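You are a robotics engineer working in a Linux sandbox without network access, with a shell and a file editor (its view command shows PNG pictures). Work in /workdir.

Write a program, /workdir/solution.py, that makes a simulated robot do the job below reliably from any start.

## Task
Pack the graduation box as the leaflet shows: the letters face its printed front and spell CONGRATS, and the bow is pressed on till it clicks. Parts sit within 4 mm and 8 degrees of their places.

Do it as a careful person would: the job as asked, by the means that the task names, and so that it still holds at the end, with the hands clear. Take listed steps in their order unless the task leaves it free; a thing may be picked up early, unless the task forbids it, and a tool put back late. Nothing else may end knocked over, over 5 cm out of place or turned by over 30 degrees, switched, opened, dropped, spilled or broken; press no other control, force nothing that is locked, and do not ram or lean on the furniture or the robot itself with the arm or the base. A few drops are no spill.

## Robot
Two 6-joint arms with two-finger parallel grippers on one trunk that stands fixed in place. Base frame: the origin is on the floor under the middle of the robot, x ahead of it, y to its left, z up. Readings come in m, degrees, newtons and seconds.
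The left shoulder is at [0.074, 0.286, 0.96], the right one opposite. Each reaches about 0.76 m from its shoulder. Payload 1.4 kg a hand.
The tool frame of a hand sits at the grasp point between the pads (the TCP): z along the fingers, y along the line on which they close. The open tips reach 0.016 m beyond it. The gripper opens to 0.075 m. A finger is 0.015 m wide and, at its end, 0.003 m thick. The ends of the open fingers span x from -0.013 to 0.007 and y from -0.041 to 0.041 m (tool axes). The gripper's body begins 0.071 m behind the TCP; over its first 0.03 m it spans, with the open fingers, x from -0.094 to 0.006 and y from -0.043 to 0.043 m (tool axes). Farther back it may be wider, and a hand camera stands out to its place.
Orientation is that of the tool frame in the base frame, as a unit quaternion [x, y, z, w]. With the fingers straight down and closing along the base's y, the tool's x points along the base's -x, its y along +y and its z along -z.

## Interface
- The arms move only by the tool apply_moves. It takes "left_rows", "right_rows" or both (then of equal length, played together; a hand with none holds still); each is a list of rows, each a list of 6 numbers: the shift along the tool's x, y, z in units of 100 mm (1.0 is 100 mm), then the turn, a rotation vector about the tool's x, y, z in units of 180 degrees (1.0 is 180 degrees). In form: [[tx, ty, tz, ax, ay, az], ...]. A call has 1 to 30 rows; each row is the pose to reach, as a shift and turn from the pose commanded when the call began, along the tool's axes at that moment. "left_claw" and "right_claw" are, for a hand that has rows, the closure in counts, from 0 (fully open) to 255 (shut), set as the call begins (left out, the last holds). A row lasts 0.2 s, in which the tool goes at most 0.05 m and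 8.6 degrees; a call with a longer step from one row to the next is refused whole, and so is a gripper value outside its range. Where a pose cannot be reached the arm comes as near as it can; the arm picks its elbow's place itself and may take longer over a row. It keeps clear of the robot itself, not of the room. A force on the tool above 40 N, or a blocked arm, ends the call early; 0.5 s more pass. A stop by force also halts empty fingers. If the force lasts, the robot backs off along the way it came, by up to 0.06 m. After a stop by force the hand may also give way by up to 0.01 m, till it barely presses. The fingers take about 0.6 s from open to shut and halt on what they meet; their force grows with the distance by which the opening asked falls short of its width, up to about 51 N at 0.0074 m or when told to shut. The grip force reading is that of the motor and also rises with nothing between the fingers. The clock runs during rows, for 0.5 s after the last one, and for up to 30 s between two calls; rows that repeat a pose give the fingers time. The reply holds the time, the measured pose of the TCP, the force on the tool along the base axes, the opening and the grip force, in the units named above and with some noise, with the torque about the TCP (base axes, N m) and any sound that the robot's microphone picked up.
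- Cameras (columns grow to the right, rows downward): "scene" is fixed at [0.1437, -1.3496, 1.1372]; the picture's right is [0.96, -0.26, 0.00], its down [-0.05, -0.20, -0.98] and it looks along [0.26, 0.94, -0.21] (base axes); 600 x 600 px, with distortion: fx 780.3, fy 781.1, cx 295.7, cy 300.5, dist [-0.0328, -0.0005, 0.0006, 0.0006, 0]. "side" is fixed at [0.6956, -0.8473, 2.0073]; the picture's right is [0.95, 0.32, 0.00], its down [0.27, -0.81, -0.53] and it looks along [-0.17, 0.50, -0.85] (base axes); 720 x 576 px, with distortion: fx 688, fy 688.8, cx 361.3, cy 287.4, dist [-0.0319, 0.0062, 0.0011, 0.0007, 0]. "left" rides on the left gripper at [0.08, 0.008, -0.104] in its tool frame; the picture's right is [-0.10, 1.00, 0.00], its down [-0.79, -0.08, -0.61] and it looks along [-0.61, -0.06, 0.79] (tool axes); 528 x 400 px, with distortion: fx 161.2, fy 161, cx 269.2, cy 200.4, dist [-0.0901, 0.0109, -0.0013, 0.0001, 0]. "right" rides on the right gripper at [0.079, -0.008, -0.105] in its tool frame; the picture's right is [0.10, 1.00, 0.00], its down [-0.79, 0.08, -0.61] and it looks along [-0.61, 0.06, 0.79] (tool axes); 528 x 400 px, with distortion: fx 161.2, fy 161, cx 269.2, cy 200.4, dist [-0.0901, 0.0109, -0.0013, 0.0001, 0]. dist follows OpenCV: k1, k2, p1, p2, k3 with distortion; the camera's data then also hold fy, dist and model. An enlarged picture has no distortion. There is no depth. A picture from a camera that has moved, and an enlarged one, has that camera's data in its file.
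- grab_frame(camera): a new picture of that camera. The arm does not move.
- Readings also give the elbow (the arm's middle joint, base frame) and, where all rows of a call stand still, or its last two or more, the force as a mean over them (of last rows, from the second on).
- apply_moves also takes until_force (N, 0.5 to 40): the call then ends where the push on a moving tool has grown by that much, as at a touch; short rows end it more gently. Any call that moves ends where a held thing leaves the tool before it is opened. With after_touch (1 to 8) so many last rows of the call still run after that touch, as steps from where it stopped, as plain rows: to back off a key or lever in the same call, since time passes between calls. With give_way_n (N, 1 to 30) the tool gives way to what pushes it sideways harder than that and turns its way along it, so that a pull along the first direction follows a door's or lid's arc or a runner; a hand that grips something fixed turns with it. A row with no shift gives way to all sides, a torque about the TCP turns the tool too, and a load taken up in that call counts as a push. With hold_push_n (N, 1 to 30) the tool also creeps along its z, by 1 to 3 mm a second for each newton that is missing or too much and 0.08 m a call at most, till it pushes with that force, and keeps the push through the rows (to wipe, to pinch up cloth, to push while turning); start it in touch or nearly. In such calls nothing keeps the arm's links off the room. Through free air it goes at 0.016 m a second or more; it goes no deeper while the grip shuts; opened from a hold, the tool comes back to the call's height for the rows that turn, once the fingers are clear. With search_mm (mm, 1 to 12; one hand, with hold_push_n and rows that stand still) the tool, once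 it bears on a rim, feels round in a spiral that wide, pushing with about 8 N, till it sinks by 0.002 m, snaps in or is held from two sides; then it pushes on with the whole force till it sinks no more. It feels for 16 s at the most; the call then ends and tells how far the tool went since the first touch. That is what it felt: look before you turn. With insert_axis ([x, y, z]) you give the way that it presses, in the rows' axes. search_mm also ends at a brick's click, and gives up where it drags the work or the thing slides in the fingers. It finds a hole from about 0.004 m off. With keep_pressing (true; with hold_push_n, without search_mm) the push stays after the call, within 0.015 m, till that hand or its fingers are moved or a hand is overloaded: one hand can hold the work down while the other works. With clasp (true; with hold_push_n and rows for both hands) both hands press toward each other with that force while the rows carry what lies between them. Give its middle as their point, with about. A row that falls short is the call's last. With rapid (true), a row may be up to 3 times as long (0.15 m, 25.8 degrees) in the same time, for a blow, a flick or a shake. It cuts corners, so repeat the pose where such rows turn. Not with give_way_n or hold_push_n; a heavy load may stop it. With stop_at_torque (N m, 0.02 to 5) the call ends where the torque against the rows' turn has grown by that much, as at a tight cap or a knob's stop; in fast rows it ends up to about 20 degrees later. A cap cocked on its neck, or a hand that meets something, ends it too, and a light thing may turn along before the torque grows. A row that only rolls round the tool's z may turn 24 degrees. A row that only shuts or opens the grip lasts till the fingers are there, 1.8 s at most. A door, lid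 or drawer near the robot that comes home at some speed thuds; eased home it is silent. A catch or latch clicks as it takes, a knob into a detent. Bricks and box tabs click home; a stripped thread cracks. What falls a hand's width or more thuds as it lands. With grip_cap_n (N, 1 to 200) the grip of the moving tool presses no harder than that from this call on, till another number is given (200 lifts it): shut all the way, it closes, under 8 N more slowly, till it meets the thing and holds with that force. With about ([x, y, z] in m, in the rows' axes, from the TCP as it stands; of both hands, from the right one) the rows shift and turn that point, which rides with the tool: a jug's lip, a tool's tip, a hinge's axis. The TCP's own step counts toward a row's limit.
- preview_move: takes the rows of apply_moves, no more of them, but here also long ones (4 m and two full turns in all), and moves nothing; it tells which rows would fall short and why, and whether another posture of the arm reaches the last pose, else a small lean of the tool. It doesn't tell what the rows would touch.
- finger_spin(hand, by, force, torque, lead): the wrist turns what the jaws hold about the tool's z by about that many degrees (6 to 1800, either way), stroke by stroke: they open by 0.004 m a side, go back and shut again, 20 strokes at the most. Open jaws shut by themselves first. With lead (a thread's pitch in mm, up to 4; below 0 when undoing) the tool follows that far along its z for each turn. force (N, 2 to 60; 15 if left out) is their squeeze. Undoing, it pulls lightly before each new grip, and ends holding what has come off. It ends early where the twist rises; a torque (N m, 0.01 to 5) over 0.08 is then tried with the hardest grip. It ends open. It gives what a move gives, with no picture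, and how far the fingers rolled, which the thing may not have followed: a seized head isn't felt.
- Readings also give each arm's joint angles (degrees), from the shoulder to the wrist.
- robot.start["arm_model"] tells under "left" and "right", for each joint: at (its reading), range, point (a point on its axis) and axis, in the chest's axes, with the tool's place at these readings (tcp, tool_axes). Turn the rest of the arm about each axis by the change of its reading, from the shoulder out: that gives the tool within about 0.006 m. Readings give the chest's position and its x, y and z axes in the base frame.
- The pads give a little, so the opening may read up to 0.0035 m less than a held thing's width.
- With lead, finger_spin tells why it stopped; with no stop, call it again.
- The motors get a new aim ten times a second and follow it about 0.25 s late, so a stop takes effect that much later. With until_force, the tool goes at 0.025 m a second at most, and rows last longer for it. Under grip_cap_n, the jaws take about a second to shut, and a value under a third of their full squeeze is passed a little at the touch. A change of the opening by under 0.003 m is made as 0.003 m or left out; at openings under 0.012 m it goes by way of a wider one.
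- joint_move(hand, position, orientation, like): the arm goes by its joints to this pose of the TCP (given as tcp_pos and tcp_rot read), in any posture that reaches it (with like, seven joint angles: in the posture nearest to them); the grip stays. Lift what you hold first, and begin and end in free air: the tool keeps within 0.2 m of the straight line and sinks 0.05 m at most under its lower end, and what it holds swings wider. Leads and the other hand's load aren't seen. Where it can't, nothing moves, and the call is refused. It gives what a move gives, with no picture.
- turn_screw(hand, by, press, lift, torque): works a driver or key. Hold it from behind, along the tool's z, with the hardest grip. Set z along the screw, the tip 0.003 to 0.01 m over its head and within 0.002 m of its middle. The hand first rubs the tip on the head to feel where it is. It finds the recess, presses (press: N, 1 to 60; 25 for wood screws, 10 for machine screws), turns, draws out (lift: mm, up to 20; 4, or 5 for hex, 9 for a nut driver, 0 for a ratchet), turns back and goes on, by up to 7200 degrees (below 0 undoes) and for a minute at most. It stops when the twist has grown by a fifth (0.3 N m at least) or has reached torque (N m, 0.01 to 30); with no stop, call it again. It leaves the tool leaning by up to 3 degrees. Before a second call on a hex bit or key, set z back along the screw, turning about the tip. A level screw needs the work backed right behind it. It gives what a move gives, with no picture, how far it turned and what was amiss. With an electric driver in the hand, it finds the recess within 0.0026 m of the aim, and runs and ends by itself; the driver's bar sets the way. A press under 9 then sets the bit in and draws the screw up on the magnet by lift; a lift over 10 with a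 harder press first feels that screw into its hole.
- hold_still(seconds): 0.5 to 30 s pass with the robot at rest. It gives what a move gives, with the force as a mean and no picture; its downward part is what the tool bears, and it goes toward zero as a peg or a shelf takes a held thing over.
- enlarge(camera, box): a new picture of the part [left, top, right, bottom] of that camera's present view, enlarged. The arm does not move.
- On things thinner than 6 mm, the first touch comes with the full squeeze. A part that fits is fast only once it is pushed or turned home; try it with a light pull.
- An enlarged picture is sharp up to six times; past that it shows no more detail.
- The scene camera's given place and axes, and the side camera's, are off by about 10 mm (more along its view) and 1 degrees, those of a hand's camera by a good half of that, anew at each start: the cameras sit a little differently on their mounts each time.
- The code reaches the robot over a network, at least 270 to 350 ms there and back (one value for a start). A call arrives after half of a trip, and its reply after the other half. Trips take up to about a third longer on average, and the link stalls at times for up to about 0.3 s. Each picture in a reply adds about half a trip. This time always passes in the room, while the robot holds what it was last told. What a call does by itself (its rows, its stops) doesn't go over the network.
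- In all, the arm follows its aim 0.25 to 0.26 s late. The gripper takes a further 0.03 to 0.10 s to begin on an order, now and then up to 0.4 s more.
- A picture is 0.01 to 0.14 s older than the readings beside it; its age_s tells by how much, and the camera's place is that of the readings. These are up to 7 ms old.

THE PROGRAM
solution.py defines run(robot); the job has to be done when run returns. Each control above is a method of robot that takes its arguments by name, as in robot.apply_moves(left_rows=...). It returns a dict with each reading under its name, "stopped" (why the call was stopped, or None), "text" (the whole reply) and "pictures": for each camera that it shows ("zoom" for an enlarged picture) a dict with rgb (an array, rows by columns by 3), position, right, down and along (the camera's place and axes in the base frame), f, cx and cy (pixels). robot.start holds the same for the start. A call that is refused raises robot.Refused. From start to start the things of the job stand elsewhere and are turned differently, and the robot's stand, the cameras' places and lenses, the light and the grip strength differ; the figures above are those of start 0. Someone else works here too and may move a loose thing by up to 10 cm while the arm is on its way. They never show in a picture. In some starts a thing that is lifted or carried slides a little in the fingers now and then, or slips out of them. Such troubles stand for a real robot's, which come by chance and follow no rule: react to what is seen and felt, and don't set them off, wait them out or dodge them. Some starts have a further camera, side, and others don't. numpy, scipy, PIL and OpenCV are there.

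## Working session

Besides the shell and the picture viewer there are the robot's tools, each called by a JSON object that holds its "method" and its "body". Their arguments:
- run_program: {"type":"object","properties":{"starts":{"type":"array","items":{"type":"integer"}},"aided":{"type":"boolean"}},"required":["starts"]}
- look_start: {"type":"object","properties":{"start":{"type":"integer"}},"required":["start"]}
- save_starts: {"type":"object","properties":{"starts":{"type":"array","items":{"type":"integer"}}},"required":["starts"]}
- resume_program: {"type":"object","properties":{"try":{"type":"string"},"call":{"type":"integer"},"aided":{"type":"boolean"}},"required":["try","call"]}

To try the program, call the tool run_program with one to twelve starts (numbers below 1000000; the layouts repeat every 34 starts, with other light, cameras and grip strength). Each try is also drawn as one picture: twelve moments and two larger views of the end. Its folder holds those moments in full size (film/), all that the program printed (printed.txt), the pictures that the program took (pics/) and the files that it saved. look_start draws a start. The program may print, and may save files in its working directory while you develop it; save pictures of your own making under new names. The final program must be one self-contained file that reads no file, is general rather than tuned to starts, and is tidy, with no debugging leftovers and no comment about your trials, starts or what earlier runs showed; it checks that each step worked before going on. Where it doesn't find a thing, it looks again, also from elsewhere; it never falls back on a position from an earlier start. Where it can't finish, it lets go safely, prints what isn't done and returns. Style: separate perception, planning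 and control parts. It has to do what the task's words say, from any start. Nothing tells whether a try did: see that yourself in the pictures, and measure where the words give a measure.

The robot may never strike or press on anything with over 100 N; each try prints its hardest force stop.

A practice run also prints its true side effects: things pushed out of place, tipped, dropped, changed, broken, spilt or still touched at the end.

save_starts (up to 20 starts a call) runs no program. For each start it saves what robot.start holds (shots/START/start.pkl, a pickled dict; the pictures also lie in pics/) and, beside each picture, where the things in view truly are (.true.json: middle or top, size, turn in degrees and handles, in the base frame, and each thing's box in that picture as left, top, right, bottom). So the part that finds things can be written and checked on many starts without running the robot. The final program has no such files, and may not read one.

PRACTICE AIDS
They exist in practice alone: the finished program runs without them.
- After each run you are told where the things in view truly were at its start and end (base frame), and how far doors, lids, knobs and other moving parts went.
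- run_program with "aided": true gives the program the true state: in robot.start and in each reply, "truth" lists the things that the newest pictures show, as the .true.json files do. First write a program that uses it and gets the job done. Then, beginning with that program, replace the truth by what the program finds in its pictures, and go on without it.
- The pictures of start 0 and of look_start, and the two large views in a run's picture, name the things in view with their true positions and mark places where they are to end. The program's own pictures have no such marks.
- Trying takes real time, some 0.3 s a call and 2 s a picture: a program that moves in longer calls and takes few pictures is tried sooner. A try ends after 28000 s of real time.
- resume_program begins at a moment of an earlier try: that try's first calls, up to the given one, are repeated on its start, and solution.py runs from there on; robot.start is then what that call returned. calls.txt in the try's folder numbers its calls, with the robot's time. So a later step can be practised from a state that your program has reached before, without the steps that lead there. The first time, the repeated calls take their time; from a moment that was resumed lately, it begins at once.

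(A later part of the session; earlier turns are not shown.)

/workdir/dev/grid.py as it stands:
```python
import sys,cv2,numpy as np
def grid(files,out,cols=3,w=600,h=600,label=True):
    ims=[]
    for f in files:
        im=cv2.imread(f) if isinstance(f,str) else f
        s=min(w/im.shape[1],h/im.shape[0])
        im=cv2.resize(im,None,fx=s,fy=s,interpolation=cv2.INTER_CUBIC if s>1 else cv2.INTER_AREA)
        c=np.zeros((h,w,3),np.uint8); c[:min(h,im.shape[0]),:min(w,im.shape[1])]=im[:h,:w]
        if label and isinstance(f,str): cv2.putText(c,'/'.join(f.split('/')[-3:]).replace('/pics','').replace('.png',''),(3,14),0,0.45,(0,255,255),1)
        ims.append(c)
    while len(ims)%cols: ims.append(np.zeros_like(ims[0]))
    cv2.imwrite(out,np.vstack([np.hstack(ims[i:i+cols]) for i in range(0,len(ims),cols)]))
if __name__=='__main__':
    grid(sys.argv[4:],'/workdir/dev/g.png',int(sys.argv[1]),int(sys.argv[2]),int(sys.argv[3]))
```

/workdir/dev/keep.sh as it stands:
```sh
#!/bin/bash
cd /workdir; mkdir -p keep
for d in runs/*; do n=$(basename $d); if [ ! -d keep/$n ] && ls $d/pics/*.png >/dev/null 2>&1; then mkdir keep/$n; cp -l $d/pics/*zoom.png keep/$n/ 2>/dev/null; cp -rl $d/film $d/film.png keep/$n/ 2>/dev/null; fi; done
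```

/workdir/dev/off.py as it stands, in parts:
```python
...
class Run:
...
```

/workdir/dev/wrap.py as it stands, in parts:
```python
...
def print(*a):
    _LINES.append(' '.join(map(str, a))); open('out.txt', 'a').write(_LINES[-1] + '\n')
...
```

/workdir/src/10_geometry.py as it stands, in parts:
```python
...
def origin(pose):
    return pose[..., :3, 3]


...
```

```bash
cd /workdir; cat src/60_control.py src/65_hand.py
```

```text
# ======================================================================================
# Control
# ======================================================================================

class Friction:
    """How far a joint's command has to run ahead of the joint, refined from every free move."""

    def __init__(self):
        self.learned = np.zeros((2, 6))
        self.count = np.zeros((2, 6))

    @staticmethod
    def lag(joints, direction):
        band = np.array([0.3, 0.45 + 0.12 * abs(gravity_load(joints)[0]), 1.1, 1.3, 1.05, 1.05]) * DEG
        return np.array([0, -0.3, -0.3, 0, 0, 0]) * DEG + direction * band

    def lead(self, joints, direction):
        back, forth = self.learned
        return self.lag(joints, direction) + (forth + back) / 2 + direction * (forth - back) / 2

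    def learn(self, direction, miss):
        for joint in np.flatnonzero(direction):
            index = (int(direction[joint] > 0), joint)
            self.count[index] += 1
            self.learned[index] += np.clip(miss[joint], -DEG, DEG) * max(1 / (self.count[index] + 1), 0.15)


class Arm:
    """Moves one arm along paths of joint angles and works its gripper."""

    EASING = np.array([0, 0.6, 0.7, 0.6, 0, 0])
    STIFFNESS = np.array([80, 80, 80, 10, 10, 10])

    def __init__(self, robot, side):
        self.robot, self.side = robot, side
        self.model = Kinematics(side, robot.start["chest position"])
        self.friction, self.sounds = Friction(), ""
        self.note(robot.start)
        self.command, self.weight = self.motors.copy(), 0.0
        self.lag, self.miss, self.trim = np.zeros((3, 6))

    def note(self, reply):
        self.reply = reply
        self.reading = shift(*reply[self.side + "_tcp_pos"])
        self.reading[:3, :3] = Rotation.from_quat(reply[self.side + "_tcp_rot"]).as_matrix()
        self.motors = self.model.backward(self.reading)
        self.gap = reply[self.side + "_finger_gap"]
        self.sounds += str(reply.get("heard") or "")

    @property
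    def clicked(self):
        """Whether a click was heard since the last grip."""
        return "snap" in self.sounds or "click" in self.sounds

    @property
    def joints(self):
        return self.motors + self.model.play(self.lag)

    @property
    def pose(self):
        return self.model.hand(self.joints)

    def strides(self, first, second, metres, angle):
        """How many steps of that size lie between two sets of joint angles."""
        poses = self.model.forward(np.linspace(first, second, 9))
        steps = unscrew(inverse(poses[:-1]) @ poses[1:])
        return 8 * max(length(steps[:, :3]).max() / metres, length(steps[:, 3:]).max() / angle)

    def send(self, commands, **options):
        """Plays joint commands as rows. Returns why the robot stopped early, if it did."""
        rows = [self.command]
        for command in np.clip(commands, JOINT_LOW - 2 * DEG, JOINT_HIGH + 2 * DEG):
            count = int(self.strides(rows[-1], command, 0.046, 8 * DEG)) + 1
            rows += list(np.linspace(rows[-1], command, count + 1)[1:])
        for start in range(1, len(rows), 30):
            chunk = np.array(rows[start:start + 30])
            steps = unscrew(inverse(self.model.forward(self.command)) @ self.model.forward(chunk))
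            options[self.side + "_rows"] = (steps / ([0.1] * 3 + [np.pi] * 3)).tolist()
            self.note(self.robot.apply_moves(**options))
            short = next((key for key in self.reply if "out of reach" in key), None)
            if self.reply["stopped"] or short:
                self.lag = self.friction.lag(self.motors, 0)
                self.command, self.weight = self.motors + self.lag, max(self.weight, 0.0)
                if short:
                    self.anchor()
                return self.reply["stopped"] or short
            self.command = chunk[-1]
        return None

    def anchor(self):
        """States the present command outright: rows are relative, and a stop of either arm resets the commands."""
        self.trim = np.zeros(6)
        pose = self.model.forward(self.command)
        try:
            self.note(self.robot.joint_move(hand=self.side, position=origin(pose).tolist(),
                                            orientation=Rotation.from_matrix(pose[:3, :3]).as_quat().tolist(),
                                            like=np.insert(self.command / DEG, 2, 0).tolist()))
        except self.robot.Refused:
            pass

    def follow(self, path, free=True, **options):
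        """Drives the joints through the path, each command leading its joint by the friction."""
        easing = self.EASING * (self.friction.lag(self.joints, 0) - self.lag)
        commands, previous = [], self.joints
        direction, run = np.zeros(6), np.zeros(6)
        for joints in path:
            step = joints - previous
            moving = np.abs(step) > 1e-5
            run = np.where(moving & (np.sign(step) != direction), 0, run) + np.abs(step)
            direction = np.where(moving, np.sign(step), direction)
            lag = np.where(direction, self.friction.lag(joints, direction), self.lag + easing)
            leading = joints - self.model.play(lag) + self.friction.lead(joints, direction) + self.trim
            if self.weight:
                leading -= self.weight * self.sag(joints)
            commands.append(np.where(direction, leading, self.command + easing))
            previous = joints
        self.lag = lag
        stopped = self.send(commands + commands[-1:], **options)
        if free and not stopped:
            self.miss = path[-1] - self.joints
            self.friction.learn(direction * (run > 1.5 * DEG), self.miss)
        return stopped

    def aim_off(self):
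        """Allows for the last free move's miss, till the arm travels on."""
        self.trim = np.clip(self.trim + 0.7 * self.miss, -2 * DEG, 2 * DEG)

    def paced(self, waypoints, stride):
        """Rows from here through the joint angles that start and end gently."""
        waypoints = np.r_[[self.joints], np.clip(bent(np.array(waypoints), JOINT_LOW[2]), JOINT_LOW - 2 * DEG, JOINT_HIGH + 2 * DEG)]
        ends = np.cumsum([0] + [self.strides(a, b, stride, 6 * DEG) for a, b in zip(waypoints, waypoints[1:])])
        share = np.linspace(0, 1, int(1.4 * ends[-1]) + 3)[1:]
        share -= 0.7 * np.sin(2 * np.pi * share) / (2 * np.pi)
        return np.array([np.interp(share * ends[-1], ends, angles) for angles in waypoints.T]).T

    def travel(self, pose, stride=0.035, **options):
        return self.follow(self.paced([self.model.joints(pose)], stride), **options)

    def glide(self, poses, stride, **options):
        """Follows the poses, of which the first is about the present one."""
        joints = self.model.joints(poses)
        joints += (self.joints - joints[0]) * np.linspace(1, 0, len(joints))[:, None]
        return self.follow(self.paced(joints[1:], stride), **options)

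    def rest(self):
        """Takes the lead off the joints, which would otherwise creep on."""
        self.follow([self.joints], free=False)

    def sag(self, joints):
        """How far each joint gives way to one newton of weight at the fingertips."""
        return -self.model.jacobian(joints, TIP)[2] / self.STIFFNESS

    def bear(self, weight, rows=1):
        """Sets the commands against a weight in the hand. A negative one makes it press straight down."""
        last = self.command - (weight - self.weight) * self.sag(self.joints)
        self.weight = weight
        return self.send(list(np.linspace(self.command, last, rows + 1)[1:]) + [last] * 2)

    def jaws(self, gap):
        return {self.side + "_claw": int(np.clip(round(255 * (1 - gap / FULL_GAP)), 0, 255))}

    def open_to(self, gap):
        self.send([self.command] * 2, **self.jaws(gap))

    def grip(self, force, gap=0.0):
        self.sounds = ""
        self.send([self.command] * 2, grip_cap_n=force, **self.jaws(gap))

    def feels_load(self):
        """Whether the fingers press on something; a light touch shows only in the mean of several readings."""
        return np.mean([self.robot.hold_still(seconds=0.5)[self.side + "_gripper_force"] for _ in range(4)]) > 0.3


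class Hand:
    """Takes things and puts them down with one arm, guided by its camera."""

    def __init__(self, arm, eye, planner):
        self.arm, self.eye, self.planner, self.scene = arm, eye, planner, planner.scene
        self.load = self.hold = self.usual_hold = self.least_gap = self.source = None

    def moved(self, stopped=None):
        thing = self.load
        if thing:
            self.scene.move(thing, self.arm.pose @ self.hold)
            if self.arm.gap < self.least_gap:
                self.lose_load()
        if stopped:
            raise Stopped(stopped)

    def lose_load(self):
        thing, self.load, self.arm.weight = self.load, None, 0.0
        thing.pose, thing.level = upright(*origin(thing.pose)[:2], self.scene.table, heading(thing.pose)), self.scene.table
        raise Lost(thing)

    def recover(self):
        """Gets clear after a stop and makes sure of the load."""
        self.rise(0.015)
        if self.load:
            self.check_hold()

    def glide(self, poses, stride=0.03, **options):
        if self.load:
            self.load.trail += list(origin(poses @ self.hold))
        try:
            self.moved(self.arm.glide(poses, stride, **options))
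        except Stopped:
            self.planner.dead_ends.append(poses[-1])
            raise

    def straight(self, pose, stride=0.008, **options):
        self.glide(blend(self.arm.pose, pose), stride, **options)

    def rise(self, height=HOVER):
        self.straight(shift(z=height) @ self.arm.pose, 0.01)

    def go_above(self, pose, **options):
        """Goes up and across to a place over the pose."""
        up, across = route(self.scene, self.arm.model, self.arm.pose, pose, self.arm.gap, self.load)
        if up[-1, 2, 3] > up[0, 2, 3] + 5 * MM:
            self.glide(up, 0.02)
        self.arm.anchor()
        self.glide(across, **options)

    def park(self):
        self.go_above(radial_pose(self.arm.model, *PARKING))

    def look_at(self, *things, margin=0.015):
        corners = np.concatenate([carry(thing.pose, thing.shape.corners) for thing in things])
        return self.eye.look_at(corners + margin * unit_length(corners - corners.mean(0)))

    def locate(self, thing, reach, view=None, **limits):
        view = view or self.look_at(thing, margin=0.01 + reach)
        fit = self.scene.measure(thing, [view], reach, **limits)
        note("locate", thing, [view], fit)
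        if fit.points < thing.shape.least_points:
            return
        is_grazing = view.pose[2, 3] < thing.middle[2] + 0.08
        if fit.trust < thing.shape.least_support * (0.55 if is_grazing else 1) or apart(fit.pose, thing.pose) > 2 * reach:
            if thing.false_alarms < 2:
                raise Unseen(thing)
        elif fit.support > thing.shape.usable_support:
            self.scene.accept(thing, fit)

    def sees(self, thing):
        """Whether the thing shows plainly where it is thought to be."""
        fit = self.scene.measure(thing, [self.look_at(thing)], 5 * MM)
        note("sees", thing, [VIEWS[-1]], fit)
        return fit.points > thing.shape.least_points and fit.trust > thing.shape.least_support + 0.1

    def look_over(self, spot, distance):
        self.go_above(overview_pose(self.arm.model, spot, distance), **self.arm.jaws(FULL_GAP))

    def look_round(self, spot):
        """Views of the spot's surroundings from two sides."""
        views, across = [], turn(Z, self.arm.model.azimuth(spot))[:3, 1]
        for side in (1, -1):
            self.look_over(spot + 0.08 * side * across, 0.3)
            views.append(self.eye.look_at(spot + circle(0.13, 0.02)))
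        return views

    def guesses(self, thing, spot):
        if thing.shape.patch:
            return self.scene.small_guesses(thing, self.look_round(spot))
        self.look_over(spot, 0.32)
        return self.scene.guesses(thing, self.eye.look_at(spot + circle(0.12 + thing.shape.radius, 0)))

    def search(self, thing):
        """Looks for a lost thing from one spot after another."""
        for spot in search_spots(thing):
            for pose in self.guesses(thing, np.r_[spot, self.scene.table]):
                if self.scene.confirm(thing, pose, self.look_at(replace(thing, pose=pose), margin=0.025)):
                    return
        raise Trouble(f"the {thing.name} was not found again")

    def track(self, thing, target, reach):
        """Looks at the thing. Returns the hand's target, moved as the thing turned out to have moved."""
        before = thing.pose
        self.locate(thing, reach)
        is_round = thing.shape.symmetry > 2 and not thing.is_askew
        return (shift(*origin(thing.pose) - origin(before)) if is_round else thing.pose @ inverse(before)) @ target

    def reach_for(self, thing, target, gap):
        """Comes down to a target at the thing, looking at the thing on the way. Returns the target as last seen."""
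        self.go_above(shift(z=HOVER) @ target, **self.arm.jaws(gap))
        target, misses = self.track(thing, target, 14 * MM), [np.inf]
        while len(misses) == 1 or misses[-1] < 0.75 * misses[-2]:
            self.straight(shift(z=HOVER) @ target, 0.015)
            target = self.track(thing, target, 8 * MM)
            self.straight(shift(z=0.4 * HOVER) @ target)
            self.straight(target)
            note("down", thing, target, self.arm)
            self.arm.rest()
            target = self.track(thing, target, 6 * MM)
            misses.append(length(carry(self.arm.pose, PAD) - carry(target, PAD)))
            if misses[-1] < 6.5 * MM:
                return target
            self.arm.aim_off()
        self.planner.dead_ends.append(target)
        raise Stopped(f"the hand did not get to the {thing.name}")

    def pinch(self, thing):
        """Shuts the fingers on a delicate thing, a little further each time, till they just press on it."""
        grip = thing.shape.grip
        for squash in grip.squash + np.arange(0, 6, 0.6):
            self.arm.grip(grip.force, grip.width * thing.shape.unit - squash * MM)
            if self.arm.feels_load():
                return
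            self.arm.open_to(opening(thing))
        self.rise()
        raise Lost(thing)

    def take(self, thing, grasp):
        arm = self.arm
        target = self.reach_for(thing, thing.pose @ grasp, opening(thing))
        if thing.shape.grip.squash:
            self.pinch(thing)
        else:
            arm.grip(thing.shape.grip.force)
        note("gripped", thing, target, arm)
        centring = shift(y=-carry(inverse(arm.pose) @ target, PAD)[1])
        self.load, self.hold = thing, centring @ inverse(arm.pose) @ thing.pose
        self.usual_hold, self.source, thing.trail = self.hold, (arm.pose, thing.level, thing.base), []
        self.least_gap = max(0.3 * arm.gap, min(0.2 * thing.shape.grip.width, 2) * MM)
        self.moved()
        thing.base, arm.weight = None, thing.shape.grip.weight

    def check_hold(self):
        thing = self.load
        view = self.look_at(thing, margin=0.02)
        thing.pose = view.hand @ self.usual_hold
        fit, has_slid = self.scene.measure_held(thing, view)
        note("hold", thing, [view], fit)
        if thing.shape.grip.squash and fit.support < thing.shape.sure_support - 0.15 and not self.arm.feels_load():
            self.lose_load()
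        if fit.support > 0.8 * thing.shape.least_support:
            self.hold, thing.trail = inverse(view.hand) @ fit.pose, []
            if has_slid:
                self.usual_hold = self.hold
        self.moved()
        return view

    def misses(self, goal):
        """How far the load's foot is from where it should be; for a snug one, all round its rim."""
        rim = self.load.shape.footprint * self.load.shape.snug
        return carry(self.load.pose, rim) - carry(goal, rim)

    def locate_seat(self, seat, reach, view=None):
        """Looks at the seat's base. A cake is too small to show how far away it is, so the box tells that."""
        if isinstance(seat.base.shape, Cake):
            if not view:
                self.locate(seat.base.bottom, reach)
            self.locate(seat.base, 5 * MM, view, rise=0.3 * MM)
        elif seat.base.shape and not view:
            self.locate(seat.base, reach)

    def line_up(self, seat, bias):
        """Brings the load just above its seat. Returns its attitude there, or None if the arm cannot give it one."""
        thing, attitude, planned_for, over = self.load, None, None, shift(*bias, seat.depth + 6 * MM)
        for attempt, allowance in enumerate([0, 1, 1, 1.2, 1.4, 1.8]):
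            if attempt < 2 or self.usual_hold is not planned_for:
                planned_for = self.usual_hold
                attitude, cost = self.planner.attitude(self.arm.side, thing, self.hold, seat.pose)
                if not np.isfinite(cost):
                    return None
            target = over @ seat.pose @ attitude @ inverse(self.hold)
            if attempt == 0:
                self.go_above(shift(z=0.02) @ target)
            else:
                if attempt > 1:
                    self.arm.aim_off()
                    self.straight(shift(z=0.02) @ target)
                self.straight(target)
                note("hover", thing, target, self.arm)
                self.arm.rest()
            self.check_hold()
            self.locate_seat(seat, 6 * MM if attempt else 14 * MM)
            miss = self.misses(over @ seat.pose @ attitude)
            note("miss", thing, miss, None)
            if length(miss[:, :2]).max() < allowance * (thing.shape.tolerance if seat.base.shape else 10 * MM):
                return attitude
        return None

    def lower(self, seat, attitude, height, bias=(0, 0)):
        """Lowers the load to that height over its seat. Returns how far its foot is off, if it did not get there."""
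        end = shift(*bias, height) @ seat.pose @ attitude
        for pose in self.load.shape.entry(end, seat.depth, self.arm.model.base) * bool(seat.base.shape) + [end]:
            self.straight(pose @ inverse(self.hold), free=False)
        note("seated", self.load, shift(z=height) @ seat.pose @ attitude @ inverse(self.hold), self.arm)
        self.arm.rest()
        self.locate_seat(seat, 6 * MM, self.check_hold())
        goal = shift(z=height) @ seat.pose @ attitude
        miss = self.misses(goal)
        note("miss", self.load, miss, None)
        if seat.base.shape:
            is_in = miss[:, 2].max() < 0.5 * (seat.depth - height) and length(miss[0, :2]) < 3.5 * self.load.shape.tolerance
        else:
            is_in = miss[:, 2].min() < 0.5 * seat.depth and length(miss[0, :2]) < 15 * MM
        return None if is_in and lean(inverse(goal) @ self.load.pose) < 12 * DEG else miss[0, :2]

    def put(self, seat):
        """Sets the load into its seat. Returns whether it went in."""
        thing, bias = self.load, np.zeros(2)
        for _ in range(4):
            attitude = self.line_up(seat, bias)
            if attitude is None:
                break
            miss = self.lower(seat, attitude, 0.55 * seat.depth, bias) if isinstance(seat.base.shape, Cake) else None
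            miss = self.lower(seat, attitude, 0) if miss is None else miss
            if miss is None:
                self.release(carry(seat.base.pose, seat.point)[2], seat.base if seat.base.shape else None)
                if thing.base and not seat.holds(thing):
                    self.locate(thing.base, 8 * MM)
                    self.locate(thing, 7 * MM)
                return True
            bias = -0.6 * thing.shape.tolerance * unit_length(miss)
            self.rise(0.02)
        return False

    def put_back(self):
        """Returns the load to where it was taken."""
        pose, level, base = self.source
        self.go_above(shift(z=HOVER) @ pose)
        self.straight(shift(z=0.4 * HOVER) @ pose)
        self.straight(pose, free=False)
        self.release(level, base)

    def release(self, level, base=None):
        thing = self.load
        if self.arm.weight:
            self.arm.bear(0)
        self.arm.open_to(letting_go(thing))
        self.load, thing.level, thing.base, thing.is_askew = None, level, base, has_fallen(thing.pose)
        if not thing.is_askew:
            self.scene.move(thing, upright(*origin(thing.pose)[:2], level, heading(thing.pose)))
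        self.rise()
        self.locate(thing, 7 * MM)

    def press(self, thing, target):
        """Presses on the thing with shut fingers, harder and harder till it clicks."""
        self.reach_for(thing, target, 0)
        for force in PRESSING_FORCES:
            self.moved(self.arm.bear(-force, 3))
            if self.arm.clicked:
                break
        self.moved(self.arm.bear(0, 3))
        self.rise()
        if not self.arm.clicked:
            self.locate(thing, 7 * MM)

    def drag(self, thing, grasp, step):
        base = thing.base
        self.take(thing, grasp)
        with contextlib.suppress(Stopped):
            self.glide(slide(thing.pose, thing.pose @ step, 12) @ inverse(self.hold), 0.01, free=False)
        self.arm.rest()
        self.release(thing.level, base)

    def tow(self, thing, path, end):
        self.glide(self.reach_for(thing, path[0], 0) @ inverse(path[0]) @ path, 0.008, free=False)
        thing.pose = end
        self.straight(shift(*0.01 * unit_length(origin(path[0]) - origin(path[-1]))) @ self.arm.pose)
        self.rise()
        self.search(thing)
```

```bash
cd /workdir; cat src/70_job.py src/90_run.py; cat dev/off.py dev/wrap.py dev/x13.py
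```

```text
# ======================================================================================
# The job
# ======================================================================================

class Job:
    def __init__(self, robot):
        self.robot = robot
        self.scene = self.planner = self.active = self.destination = None
        self.views, self.box_views, self.cakes, self.hands, self.seats = [], [], [], {}, {}
        self.arms = {side: Arm(robot, side) for side in ("left", "right")}
        self.eyes = {side: Eye(robot, arm) for side, arm in self.arms.items()}
        self.calibration = Calibration({side: arm.model for side, arm in self.arms.items()}, self.arms["left"].model.base[2] - 0.22)
        self.to_do = [("finding the box", self.calibrate), ("finding the parts", self.survey), ("the insert", self.line_box),
                      ("the cakes", self.fill_box), ("the letters", self.spell), ("the lid", self.cover), ("the bow", self.adorn)]

    def park(self, arm):
        arm.travel(radial_pose(arm.model, *PARKING), **arm.jaws(FULL_GAP))

    def calibrate(self):
        """Looks at the box from many sides with each hand, which tells how the arms and their cameras truly stand."""
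        for arm in self.arms.values():
            self.park(arm)
        calibration = self.calibration
        for side, arm in self.arms.items():
            eye = self.eyes[side]
            for x, y in FIRST_LOOKS:
                arm.travel(overview_pose(arm.model, origin(calibration.box) + [x, y, 0]))
                if calibration.sight(side, eye.look()):
                    break
            else:
                raise Trouble("the box was not found")
            target, fingers = origin(calibration.box), []
            for index, pose in enumerate(viewing_poses(arm.model, target, target[2], 11)):
                arm.travel(pose, **arm.jaws((FULL_GAP, 0.03, 0.05)[index % 3]))
                view = eye.look_at(carry(calibration.box, rectangle(0.18, 0.12, 0)))
                if calibration.sight(side, view):
                    self.box_views.append(view)
                if index % 2:
                    fingers.append(eye.look(Eye.FINGERS))
            calibration.sight_fingers(side, fingers)
            arm.anchor()
            self.look_about(side)

    def look_about(self, side, offset=(0, 0)):
        arm, box = self.arms[side], origin(self.calibration.box)
        for x, y in np.add(SURVEY[side], offset):
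            spot = np.array([max(box[0] + x, NEAREST), y, box[2]])
            arm.travel(overview_pose(arm.model, spot), **arm.jaws(FULL_GAP))
            self.views.append(self.eyes[side].look_at(spot + circle(0.23, 0)))
        self.park(arm)

    def read_scene(self):
        for view in self.views + self.box_views:
            view.locate()
        box, scale = self.calibration.box, self.calibration.scale
        box = max((box, box @ turn(Z, np.pi)), key=lambda pose: np.median(Box(scale).print_seen(self.box_views, pose) or [0.04]))
        return Scene(self.views, box, scale, self.robot.start["chest position"])

    def survey(self):
        """Finds all parts, looking again from other places as long as one is missing."""
        for offset in SECOND_LOOKS + [None]:
            try:
                self.scene = self.read_scene()
                break
            except Trouble:
                if offset is None:
                    raise
            for side in self.arms:
                self.look_about(side, offset)
        self.views, self.box_views = [], []
        self.planner = Planner(self.scene, self.calibration.models)
        self.hands = {side: Hand(self.arms[side], self.eyes[side], self.planner) for side in self.arms}

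    def hand(self, side):
        """That hand, once the other has made room."""
        if self.active not in (None, side):
            self.hands[self.active].park()
        self.active = side
        return self.hands[side]

    def seat(self, base, x, y, z, depth):
        unit = base.shape.unit
        return Seat(base, np.array([x, y, z]) * unit, depth * unit, self.scene.box, np.eye(4))

    def persist(self, step, *arguments):
        """Repeats a step till it says that it is done, looking again for whatever it has lost."""
        troubles = []
        for thing in self.scene.things:
            thing.false_alarms = 0
        for _ in range(14):
            try:
                while troubles:
                    self.mend(troubles.pop())
                self.unload()
                if step(*arguments):
                    return
            except (Lost, Stopped) as trouble:
                troubles.append(trouble)
        raise Trouble("a step kept failing")

    def mend(self, trouble):
        if isinstance(trouble, Stopped):
            self.hands[self.active].recover()
            return
        thing, free = trouble.thing, [side for side, hand in self.hands.items() if not hand.load]
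        note("lost", thing, None, None)
        hand = self.hand(min(free, key=lambda side: length(self.arms[side].model.base - thing.middle)))
        landmark, before = self.scene.landmark(thing), thing.pose
        hand.search(landmark)
        has_stayed = landmark is not thing and apart(thing.pose, before) < 8 * MM
        if has_stayed and thing.shape.patch and not (thing in self.scene.cakes and hand.sees(thing)):
            thing.base = None
            hand.search(thing)
            if thing in self.seats and self.seats[thing].holds(thing):
                thing.base = self.seats[thing].base
        thing.false_alarms += isinstance(trouble, Unseen) and apart(thing.pose, before) < 8 * MM

    def transfer(self, thing, move):
        if not np.isfinite(move.cost):
            raise OutOfReach(thing)
        hand, self.destination = self.hand(move.side), move.seat
        note("move", thing, move, None)
        hand.take(thing, move.grasp)
        hand.rise()
        self.unload()

    def unload(self):
        """Puts what is held into its seat or, failing that, anywhere from where it can be taken anew."""
        for side, hand in self.hands.items():
            if hand.load and not self.hand(side).put(self.destination):
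                if not any(hand.put(seat) for seat in self.planner.refuges(side, hand.load, hand.hold)):
                    hand.put_back()

    def bring(self, thing, seat):
        """One move towards having the thing in its seat. Returns whether it is there."""
        if seat.holds(thing):
            return True
        move = self.planner.next_move(thing, seat)
        if move.cost > AWKWARD and not self.scene.lid.base and not self.draw_box():
            return False
        if move.cost > AWKWARD and thing is self.scene.insert:
            side, path, end = self.planner.tow(thing, seat)
            self.hand(side).tow(thing, path, end)
        elif np.isinf(move.cost) and thing.shape.patch:
            self.transfer(*self.planner.freeing(thing))
        else:
            self.transfer(thing, move)
        note("result", thing, seat, None)
        return seat.holds(thing)

    def draw_box(self):
        """One move towards having the box where it is best packed. Returns whether it is there."""
        box = self.scene.box
        for goal in self.planner.packing_places()[:12]:
            obstacles = self.planner.in_the_way(box, goal)
            if not all(np.isfinite(self.planner.taking(thing, thing.pose)).any() for thing in obstacles):
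                continue
            for thing in obstacles:
                self.transfer(thing, self.planner.clearing(thing, goal))
            move = self.planner.drag(box, goal)
            note("move", box, move, None)
            if np.isfinite(move.cost):
                self.hand(move.side).drag(box, move.grasp, inverse(box.pose) @ goal)
                return False
        return True

    def place(self, thing, seat):
        self.persist(self.bring, thing, seat)
        self.seats[thing], thing.base = seat, seat.base
        self.restore()

    def restore(self):
        """Puts back whatever has come out of its seat."""
        for thing, seat in self.seats.items():
            if thing.base is not seat.base:
                self.place(thing, seat)

    def try_placing(self, thing, seat):
        with contextlib.suppress(OutOfReach):
            self.place(thing, seat)
        return thing in self.seats

    def crooked_letters(self):
        """Looks over the filled box. Returns the picks that stand badly, each with its place."""
        box, hand, crooked = self.scene.box, self.hands[self.active], []
        hand.look_over(origin(box.pose), 0.28)
        hand.locate(box, 14 * MM)
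        for (x, y), cake, pick in zip(SLOTS, self.cakes, self.scene.picks):
            view = hand.look_at(cake, pick)
            hand.locate(cake, 6 * MM, view, rise=0.1 * MM)
            hand.locate(pick, 5 * MM, view, rise=0.1 * MM)
            place = self.seat(box, x, y, Box.FLOOR + Cake.HOLE_FLOOR, 0).pose
            middle = origin(cake.pose) + (origin(pick.pose) - origin(cake.pose)) * Pick.HALF_WAY
            note("stand", pick, place, middle)
            if length((middle - origin(place))[:2]) > 3 * MM or abs(wrap(heading(pick.pose) - heading(place), np.pi)) > 4 * DEG:
                crooked.append((pick, place))
        return crooked

    def straighten_letters(self):
        self.restore()
        for _ in range(2):
            crooked = self.crooked_letters()
            for pick, place in crooked:
                goal = alike(upright(*origin(place)[:2], pick.pose[2, 3], heading(place)), pick.pose)
                move = self.planner.drag(pick, goal)
                note("move", pick, move, None)
                if np.isfinite(move.cost):
                    self.hand(move.side).drag(pick, move.grasp, inverse(pick.pose) @ goal)
            if not crooked:
                break
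        return True

    @property
    def clicked(self):
        return any(arm.clicked for arm in self.arms.values())

    def fasten(self, bow, seat):
        """One move towards having the bow clicked home. Returns whether it is."""
        if self.bring(bow, seat) and not self.clicked:
            side, target = self.planner.pressing(bow)
            self.hand(side).press(bow, target)
        return self.clicked

    def line_box(self):
        box = self.scene.box
        self.persist(self.draw_box)
        self.place(self.scene.insert, self.seat(box, 0, 0, Box.FLOOR, 20))
        box.shape.fill()

    def fill_box(self):
        while len(self.cakes) < len(SLOTS):
            slot = len(self.cakes)
            seat = self.seat(self.scene.box, *SLOTS[slot], Box.FLOOR, 13)
            choice = [cake for cake in self.scene.cakes if cake.name.startswith(FLAVOURS[slot]) and cake not in self.cakes]
            cake = min(choice, key=lambda cake: 0 if seat.holds(cake) else self.planner.transfer(cake, seat).cost)
            self.place(cake, seat)
            self.cakes.append(cake)

    def spell(self):
        self.persist(self.draw_box)
        seats = {pick: self.seat(cake, 0, 0, Cake.HOLE_FLOOR, Cake.HOLE_DEPTH) for pick, cake in zip(self.scene.picks, self.cakes)}
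        hemmed_in = []
        for row in (self.scene.picks[:4], self.scene.picks[4:]):
            # The hardest first, while other cakes are still free to hand it over in.
            for pick in sorted(row, key=lambda pick: -self.planner.transfer(pick, seats[pick]).cost):
                hemmed_in = [other for other in [pick] + hemmed_in if not self.try_placing(other, seats[other])]
        for pick in hemmed_in:
            self.place(pick, seats[pick])
        self.persist(self.straighten_letters)

    def cover(self):
        self.scene.box.shape.veil()
        self.place(self.scene.lid, self.seat(self.scene.box, 0, 0, Box.LEDGE, 20))

    def adorn(self):
        self.persist(self.fasten, self.scene.bow, self.seat(self.scene.lid, 0, 0, Lid.TOP + 2, 14))

    def pack(self):
        while self.to_do:
            self.to_do[0][1]()
            self.to_do.pop(0)

    def stand_clear(self):
        """Puts down whatever is still held and takes the hands away."""
        for side, hand in self.hands.items():
            if hand.load:
                self.hand(side).put_back()
        if self.active:
            self.hands[self.active].park()


def run(robot):
    job = Job(robot)
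    for part in (job.pack, job.stand_clear):
        try:
            part()
        except (Trouble, robot.Refused) as trouble:
            print(f"Stopped, because {trouble}.")
    print("Not done: " + ", ".join(name for name, _ in job.to_do) + "." if job.to_do else "The box is packed.")
# offline helpers: loads the current sources and a run's views
import glob,os,sys,numpy as np,cv2,copy,time
exec(''.join(open(f).read() for f in sorted(glob.glob('/workdir/src/[0-8]*.py')))+open('/workdir/dev/wrap.py').read())
sys.path.insert(0,'/workdir/dev'); os.system('/workdir/dev/keep.sh')
from grid import grid
from tr import truth
np.set_printoptions(precision=3,suppress=True,linewidth=170)
def rundir(n,st): return '/workdir/runs/%03d_start%d'%(n,st)
class Run:
    def __init__(s,n,st):
        s.d=rundir(n,st); s.st=st; L=undump(s.d+'/log.pkl'); s.views={v.call:v for v in L['views']}; s.moves=L['moves']; s.log=L['log']; s.notes=L.get('notes')
        s.files=sorted([f for f in glob.glob(s.d.replace('/runs/','/keep/')+'/*_zoom.png')],key=lambda f:int(os.path.basename(f).split('_')[0]))
        s.files=dict(zip(sorted(s.views),s.files[-len(s.views):]))
        s.job=undump(s.d+'/job.pkl') if os.path.exists(s.d+'/job.pkl') else None
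    def view(s,call,recal=False):
        v=copy.copy(s.views[call]); v.raw=cv2.imread(s.files[call])
        v.rgb=cv2.GaussianBlur(np.minimum(v.raw[...,::-1]/v.white,255/v.white.max()).astype(np.float32),(0,0),0.7); v.colours={}
        if recal: v.model=s.job.arms[v.side].model; v.locate()
        return v
def overlay(v,items,up=1.2,label=None):
    im=cv2.resize(v.raw,None,fx=up,fy=up,interpolation=cv2.INTER_CUBIC)
    for it in items:
        shape,pose=it[:2]; col=it[2] if len(it)>2 else (0,0,255)
        for p,n,c in (visible_contour(v,shape,pose,()) if hasattr(shape,'contour') else [(shape,0,0)]):
            for q in v.project(carry(pose,p))[0]:
                if abs(q).max()<3000: cv2.circle(im,tuple(np.round((q+0.5)*up*4-2).astype(int)),3,col,-1,cv2.LINE_AA,2)
    cv2.putText(im,label or '%d %s'%(v.call,v.side),(3,14),0,0.5,(0,255,255),1)
    return im
def show(ims,cols=3,w=634,h=479): grid(ims,'/workdir/dev/g.png',cols,w,h)
SETS=sorted([(22,15),(22,17),(22,3),(22,14),(21,1),(21,7)]+[(24,i) for i in (0,2,4,5,6,8,9,10,11,12)],key=lambda x:x[1])
def survey(n,st):
    R=Run(n,st); return R,[R.view(v.call,True) for v in R.job.views],R.job.calibration
def survey(n,st):
    R=Run(n,st); f=sorted(glob.glob(R.d+'/job*.pkl'),key=os.path.getmtime)[0]; R.job=undump(f); return R,[R.view(c,True) for c in getattr(R.job,'survey_calls',None) or [v.call for v in R.job.views]],R.job.calibration
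del print


# ---------------- development wrapper ----------------
import pickle as _pk, time as _time, copy as _copy
class Spy:
    def __init__(s, robot):
        s._r = robot; s.start = robot.start; s.Refused = robot.Refused; s.n = 0; s.log = []
    def __getattr__(s, name):
        if name.startswith('__'): raise AttributeError(name)
        def call(**kw):
            s.n += 1
            r = getattr(s._r, name)(**kw)
            e = {k: v for k, v in r.items() if k != 'pictures'}
            if r.get('pictures'): e['cam'] = {k: v for k, v in r['pictures']['zoom'].items() if k != 'rgb'}
            s.log.append((s.n, name, kw, e))
            extra = [l for l in r['text'].split('\n') if not l.startswith(('clock', 'left', 'right', 'chest', 'force stops', 'stops so far'))] if name != 'enlarge' else []
            if r.get('stopped') or extra: print('  [%d] STOPPED %s' % (s.n, [x[:70] for x in extra]))
            if (r.get('stopped') or extra) and 'grip_cap_n' not in kw and any(np.any(v) for k, v in kw.items() if 'rows' in k): _b.print('[%d] %s' % (s.n, str(r['stopped'] or extra).split(': ')[-1][:22]), end='; ')
            return r
        return call
class _P(_pk.Pickler):
    def persistent_id(s, o): return 'robot' if isinstance(o, Spy) else None
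    def reducer_override(s, o):
        if isinstance(o, type) and o.__name__ in globals() and globals()[o.__name__] is o and o.__module__ == Spy.__module__:
            return eval, ("__import__('builtins')._G['%s']" % o.__name__,)
        if isinstance(o, View):
            d = dict(o.__dict__); d['rgb'] = None; d['colours'] = {}
            return object.__new__, (View,), d
        return NotImplemented
import builtins as _b; _b._G = globals()
def dump(o, name):
    with open(name, 'wb') as f: _P(f).dump(o)
def undump(name, robot=None):
    u = type('U', (_pk.Unpickler,), dict(persistent_load=lambda s, p: robot))(open(name, 'rb')); return u.load()
VIEWS = []
_look = Eye.look
def _look2(self, box=Eye.WIDE):
    v = _look(self, box); v.call = self.robot.n; v.side = self.arm.side; v.white = (np.median(self.tints, 0) * self.level).astype(np.float32)
    c = _copy.copy(v); c.rgb = None; c.colours = {}; VIEWS.append(c); return v
Eye.look = _look2
MOVES = []
_follow = Arm.follow
def _follow2(self, path, free=True, **o):
    q0 = self.joints; r = _follow(self, path, free, **o)
    MOVES.append(dict(call=self.robot.n, side=self.side, q0=q0, goal=np.array(path[-1]), q=self.joints, cmd=self.command, free=free, stopped=r)); return r
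Arm.follow = _follow2
def finish(spy):
    dump(dict(views=VIEWS, moves=MOVES, log=spy.log), 'log.pkl')
NOTES = []
def _truth(spy, thing):
    col = dict(zip(LETTERS, 'red orange yellow green teal blue purple pink'.split()))
    nm = col[thing.name[-1]] + ' letter' if thing.name.startswith('pick') else thing.name.replace(' cake', ' bite')
    T = [t for t in spy.log[-1][3].get('truth', []) if nm in t['name']]
    return min(T, key=lambda t: length(np.array(t['centre']) - thing.middle)) if T else None
def describe(thing, mv):
    if not mv.seat or not (thing.is_askew or not mv.seat.base.shape): return ''
    h = thing.pose @ mv.grasp
    return 'lean %d hand %d -> %s lean %d' % (lean(thing.pose) / DEG, np.arctan2(-h[2, 0], -h[2, 2]) / DEG, mv.seat.base.name, lean(mv.seat.pose) / DEG)
def note(kind, thing, a, b):
    spy = _b._SPY; f = lambda v: ' '.join('%5.1f' % x for x in v)
    if isinstance(b, Fit):
        d = unscrew(b.pose @ inverse(thing.pose)); d[:3] = origin(b.pose) - origin(thing.pose)
        t = _truth(spy, thing); e = ''
        if t: e = ' | truth ' + f((carry(b.pose, [0, 0, (t['foot_top_z'][1] - t['foot_top_z'][0]) / 2]) - t['centre']) / MM) + ' yaw %.1f' % (wrap(heading(b.pose) - t['yaw'] * DEG - np.pi / 2, np.pi / 4 if 'cake' in thing.name else np.pi) / DEG)
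        NOTES.append(dict(kind=kind, name=thing.name, shape=thing.shape, before=thing.pose.copy(), fit=b, calls=[v.call for v in a], truth=t, blockers=[(o.shape, o.pose.copy()) for o in _b._JOB.scene.others(thing)]))
        print('[%d] %-7s %-10s sup %.2f n %3d d %s | %s%s' % (spy.n, kind, thing.name[:10], b.support, b.points, f(d[:3] / MM), f(d[3:] / DEG), e))
    elif kind == 'miss': print('[%d] miss    %-10s max %.1f z %s' % (spy.n, thing.name[:10], length(a[:, :2]).max() / MM, f([a[:, 2].min() / MM, a[:, 2].max() / MM]))); NOTES.append(dict(kind=kind, name=thing.name, call=spy.n, miss=a))
    elif kind == 'stand':
        t = _truth(spy, thing); B = _truth(spy, _b._JOB.scene.box); e = ''
        if t and B: e = 'truth ' + f(carry(inverse(upright(*B['centre'], B['yaw'] * DEG)), t['centre'])[:2] / MM - np.array(SLOTS[LETTERS.index(thing.name[-1])]) * max(B['size']) / .280) + ' tilt %d' % t['tilt']
        print('[%d] stand   %-10s %s yaw %.1f %s' % (spy.n, thing.name, f(carry(inverse(a), b)[:2] / MM), wrap(heading(thing.pose) - heading(a), np.pi) / DEG, e))
    elif kind == 'seen': print('[%d] seen    %s' % (spy.n, thing.name), ['%.2f/%d/%d' % (x.support, x.points, lean(x.pose) / DEG) for x in b], (lambda t: t and t['tilt'])(_truth(spy, thing)))
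    elif kind == 'lost': print('[%d] LOST %s' % (spy.n, thing.name)); _b.print('[%d] lost %s' % (spy.n, thing.name), end='; ')
    elif kind == 'move': print('==', thing.name, a.side, 'tilt %d cost %.1f' % (round((np.pi - lean(a.grasp)) / DEG), a.cost), describe(thing, a))
    elif kind == 'result':
        m = inverse(a.pose) @ thing.pose; print('[%d] result  %-10s %s yaw %.1f %s' % (spy.n, thing.name[:10], f(origin(m) / MM), wrap(heading(m), np.pi) / DEG, a.holds(thing))); snapshot(spy, _b._JOB)
    else:
        p = PAD; az = b.model.azimuth(origin(a)); d = turn(Z, -az)[:3, :3] @ (carry(b.pose, p) - carry(a, p)); r = turn(Z, -az)[:3, :3] @ unscrew(b.pose @ inverse(a))[3:]
        NOTES.append(dict(kind=kind, name=thing.name, d=d, r=r, call=spy.n, joints=b.joints, gap=b.gap))
        print('[%d] %-7s %-10s err %s | %s gap %.1f grip %.1f F %s J3 %d' % (spy.n, kind, thing.name[:10], f(d / MM), f(r / DEG), b.gap / MM, b.reply[b.side + '_gripper_force'], f(b.reply[b.side + '_force']), b.joints[2] / DEG))
def finish(spy):
    dump(dict(views=VIEWS, moves=MOVES, log=spy.log, notes=NOTES), 'log.pkl')
_read = Job.read_scene
def _read2(self):
    self.survey_calls = [v.call for v in self.views]; return _read(self)
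Job.read_scene = _read2
def snapshot(spy, job):
    job.box_views = []; dump(job, 'job%d.pkl' % spy.n)
_LINES = []
def print(*a):
    _LINES.append(' '.join(map(str, a))); open('out.txt', 'a').write(_LINES[-1] + '\n')
def resume(robot):
    """Continues from a snapshot if this is a resumed try."""
    spy = _b._SPY = Spy(robot); np.set_printoptions(precision=1, suppress=True, linewidth=170)
    if robot.start['clock'] > 1:
        import io, base64, zlib
        u = type('U', (_pk.Unpickler,), dict(persistent_load=lambda s, p: spy))(io.BytesIO(zlib.decompress(base64.b85decode(SNAP)))); job = u.load(); spy.n = SNAP_N
        for arm in job.arms.values(): arm.note(robot.start); arm.__dict__.setdefault('weight', 0.0)
        _b._JOB = job; job.planner.__dict__.setdefault('dead_ends', [])
        for t in job.scene.things: t.__dict__.setdefault('false_alarms', 0)
        for t in job.seats.values(): t.__dict__.setdefault('attitude', np.eye(4))
        for t in job.scene.things: t.shape.__init__(t.shape.unit / MM, *([t.shape.colour, t.name[-1]] if isinstance(t.shape, Pick) else [getattr(t.shape, 'tint', None)]))
    else:
        job = _b._JOB = Job(spy); job.calibrate(); job.survey(); del job.to_do[:2]; snapshot(spy, job)
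    return spy, job
def run(robot):
    import traceback
    try:
        spy, job = resume(robot); sc = job.scene; rng = np.random.default_rng(int(sc.table * 1e6))
        if not hasattr(job, 'drops'):
            T = list(rng.choice(sc.cakes, 2, replace=False)) + list(rng.choice(sc.picks, 4, replace=False)) + [sc.bow]
            job.drops = {t: ('rise' if rng.random() < 0.5 else 'next', rng.random()) for t in T}
        glide = Hand.glide
        def glide2(self, poses, stride=0.03, **o):
            kind, u = job.drops.get(self.load, (None, 0)); arm = self.arm
            if kind == 'next': job.drops[self.load] = 'go', u
            if kind in ('rise', 'go'):
                t = self.load; del job.drops[t]; t.trail += list(origin(poses @ self.hold))
                claw = [e[2][arm.side + '_claw'] for e in spy.log if arm.side + '_claw' in e[2]][-1]
                J = arm.paced(arm.model.joints(poses)[1:], stride); n = max(2, len(J) - 3) if apart(poses[0], poses[-1]) < 0.1 else max(2, int(len(J) * (0.1 + 0.2 * u)))
                arm.follow(J[:n]); arm.follow(J[n - 1:n + 2], free=False, **arm.jaws(arm.gap + 0.012)); arm.anchor()
                arm.send([arm.command] * 3, **{arm.side + '_claw': claw}); tr = _truth(spy, t)
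                print('[%d] DROP' % spy.n, t.name, kind, tr and tr['tilt']); _b.print('drop', t.name[:6], tr and tr['tilt'], end='; ')
                return self.moved('the held thing left the tool')
            return glide(self, poses, stride, **o)
        Hand.glide = glide2
        job.pack(); job.stand_clear(); _b.print('DONE')
    except Trouble as e: _b.print('TROUBLE', e)
    except Exception as e: print(traceback.format_exc()); _b.print('CRASH', repr(e)[:100])
    finally: finish(_b._SPY)
```

```bash
cd /workdir/dev; cat > t150.py <<'EOF'
from off import *
R=Run(74,38)
calls=sorted(R.views)
print(len(calls), len(R.files))
for c in calls:
    v=R.views[c]; print(c,v.side,round(v.focal),origin(v.pose))
EOF
python3 t150.py; cat tr.py; ls ../keep | head -5; ls ../keep | wc -l; df -h /workdir | tail -1
```

```text
82 82
4 left 206 [0.371 0.097 1.067]
6 left 297 [0.34  0.03  1.012]
8 left 213 [0.475 0.058 0.971]
9 left 446 [0.479 0.058 0.974]
11 left 262 [0.422 0.081 0.933]
13 left 298 [0.526 0.142 0.974]
14 left 446 [0.528 0.143 0.974]
16 left 224 [0.481 0.097 0.935]
18 left 289 [ 0.281 -0.098  1.018]
19 left 446 [ 0.279 -0.097  1.017]
21 left 281 [ 0.238 -0.09   0.974]
23 left 259 [ 0.319 -0.001  0.934]
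24 left 446 [ 0.319 -0.001  0.934]
26 left 219 [0.329 0.011 0.934]
28 left 309 [0.388 0.115 0.975]
29 left 446 [0.388 0.116 0.975]
31 left 286 [ 0.232 -0.103  0.971]
34 left 276 [0.3   0.1   1.112]
36 left 261 [0.179 0.157 1.106]
38 left 270 [0.234 0.262 1.12 ]
40 left 267 [0.436 0.217 1.055]
42 left 282 [0.415 0.395 1.085]
44 left 270 [0.23  0.404 1.119]
46 left 250 [0.24  0.38  1.109]
49 right 206 [ 0.353 -0.175  1.11 ]
51 right 277 [ 0.362 -0.163  0.994]
53 right 258 [ 0.483 -0.2    1.017]
54 right 446 [ 0.486 -0.198  1.018]
56 right 287 [ 0.393 -0.304  1.014]
58 right 299 [ 0.426 -0.364  0.97 ]
59 right 446 [ 0.425 -0.364  0.97 ]
61 right 237 [ 0.405 -0.269  0.968]
63 right 328 [ 0.272 -0.253  0.971]
64 right 446 [ 0.271 -0.253  0.971]
66 right 300 [ 0.262 -0.238  0.971]
68 right 233 [ 0.313 -0.062  0.967]
69 right 446 [ 0.313 -0.062  0.967]
71 right 307 [0.254 0.018 0.971]
73 right 306 [ 0.277 -0.047  1.014]
74 right 446 [ 0.277 -0.047  1.014]
76 right 254 [ 0.397 -0.094  1.018]
79 right 281 [ 0.397 -0.121  1.051]
81 right 272 [ 0.229 -0.216  1.11 ]
83 right 276 [ 0.423 -0.349  1.08 ]
85 right 276 [ 0.236 -0.373  1.108]
87 right 254 [ 0.259 -0.294  1.115]
90 left 273 [0.349 0.137 1.093]
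92 left 263 [0.219 0.202 1.107]
94 left 278 [0.274 0.3   1.113]
96 left 273 [0.459 0.267 1.048]
98 left 273 [0.452 0.441 1.029]
100 left 277 [0.285 0.455 1.113]
102 left 255 [0.225 0.415 1.12 ]
105 right 256 [ 0.433 -0.075  1.017]
107 right 269 [ 0.314 -0.144  1.115]
109 right 252 [ 0.481 -0.303  1.023]
111 right 276 [ 0.288 -0.338  1.108]
113 right 269 [ 0.232 -0.26   1.115]
116 left 276 [0.257 0.058 1.114]
118 left 270 [0.17  0.134 1.121]
120 left 263 [0.224 0.212 1.107]
122 left 268 [0.371 0.184 1.093]
124 left 261 [0.374 0.357 1.099]
126 left 262 [0.234 0.387 1.114]
128 left 256 [0.256 0.315 1.109]
131 right 275 [ 0.341 -0.165  1.108]
133 right 257 [ 0.237 -0.225  1.109]
135 right 275 [ 0.383 -0.39   1.086]
137 right 270 [ 0.201 -0.408  1.116]
139 right 246 [ 0.248 -0.349  1.105]
142 left 277 [0.274 0.209 1.112]
144 left 242 [0.239 0.218 1.11 ]
146 left 266 [0.234 0.345 1.101]
148 left 277 [0.427 0.321 1.065]
150 left 276 [0.408 0.493 1.049]
152 left 277 [0.244 0.502 1.113]
154 left 260 [0.169 0.459 1.113]
158 right 246 [ 0.397 -0.019  1.014]
160 right 277 [ 0.269 -0.097  1.108]
162 right 277 [ 0.437 -0.249  1.052]
164 right 272 [ 0.228 -0.295  1.11 ]
166 right 263 [ 0.219 -0.206  1.122]
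import json,glob,numpy as np
def truth(i):
    T=[]
    for f in glob.glob(f'/workdir/shots/{i}/pics/*.true.json'):
        for t in json.load(open(f))['things']:
            if not any(t['name']==u['name'] and t['centre']==u['centre'] for u in T): T.append(t)
    return T
if __name__=='__main__':
    names=set()
    for i in range(20):
        T=truth(i)
        names|={t['name'] for t in T}
        print(i,len(T))
        seen=set()
        for t in T:
            n=t['name']
            if 'cake' in n or 'pick' in n:
                k=n.split()[-1]
                if k in seen: continue
                seen.add(k)
            print('    ',n,t['centre'],t['size'],t['yaw'],t['foot_top_z'])
        print('    cakes',[tuple(t['centre'][:2]) for t in T if 'cake' in t['name']])
    print(names)
002_start0
026_start12
027_start12
028_start12
029_start12
125
/dev/vda        252G   16G   66G  19% /
```

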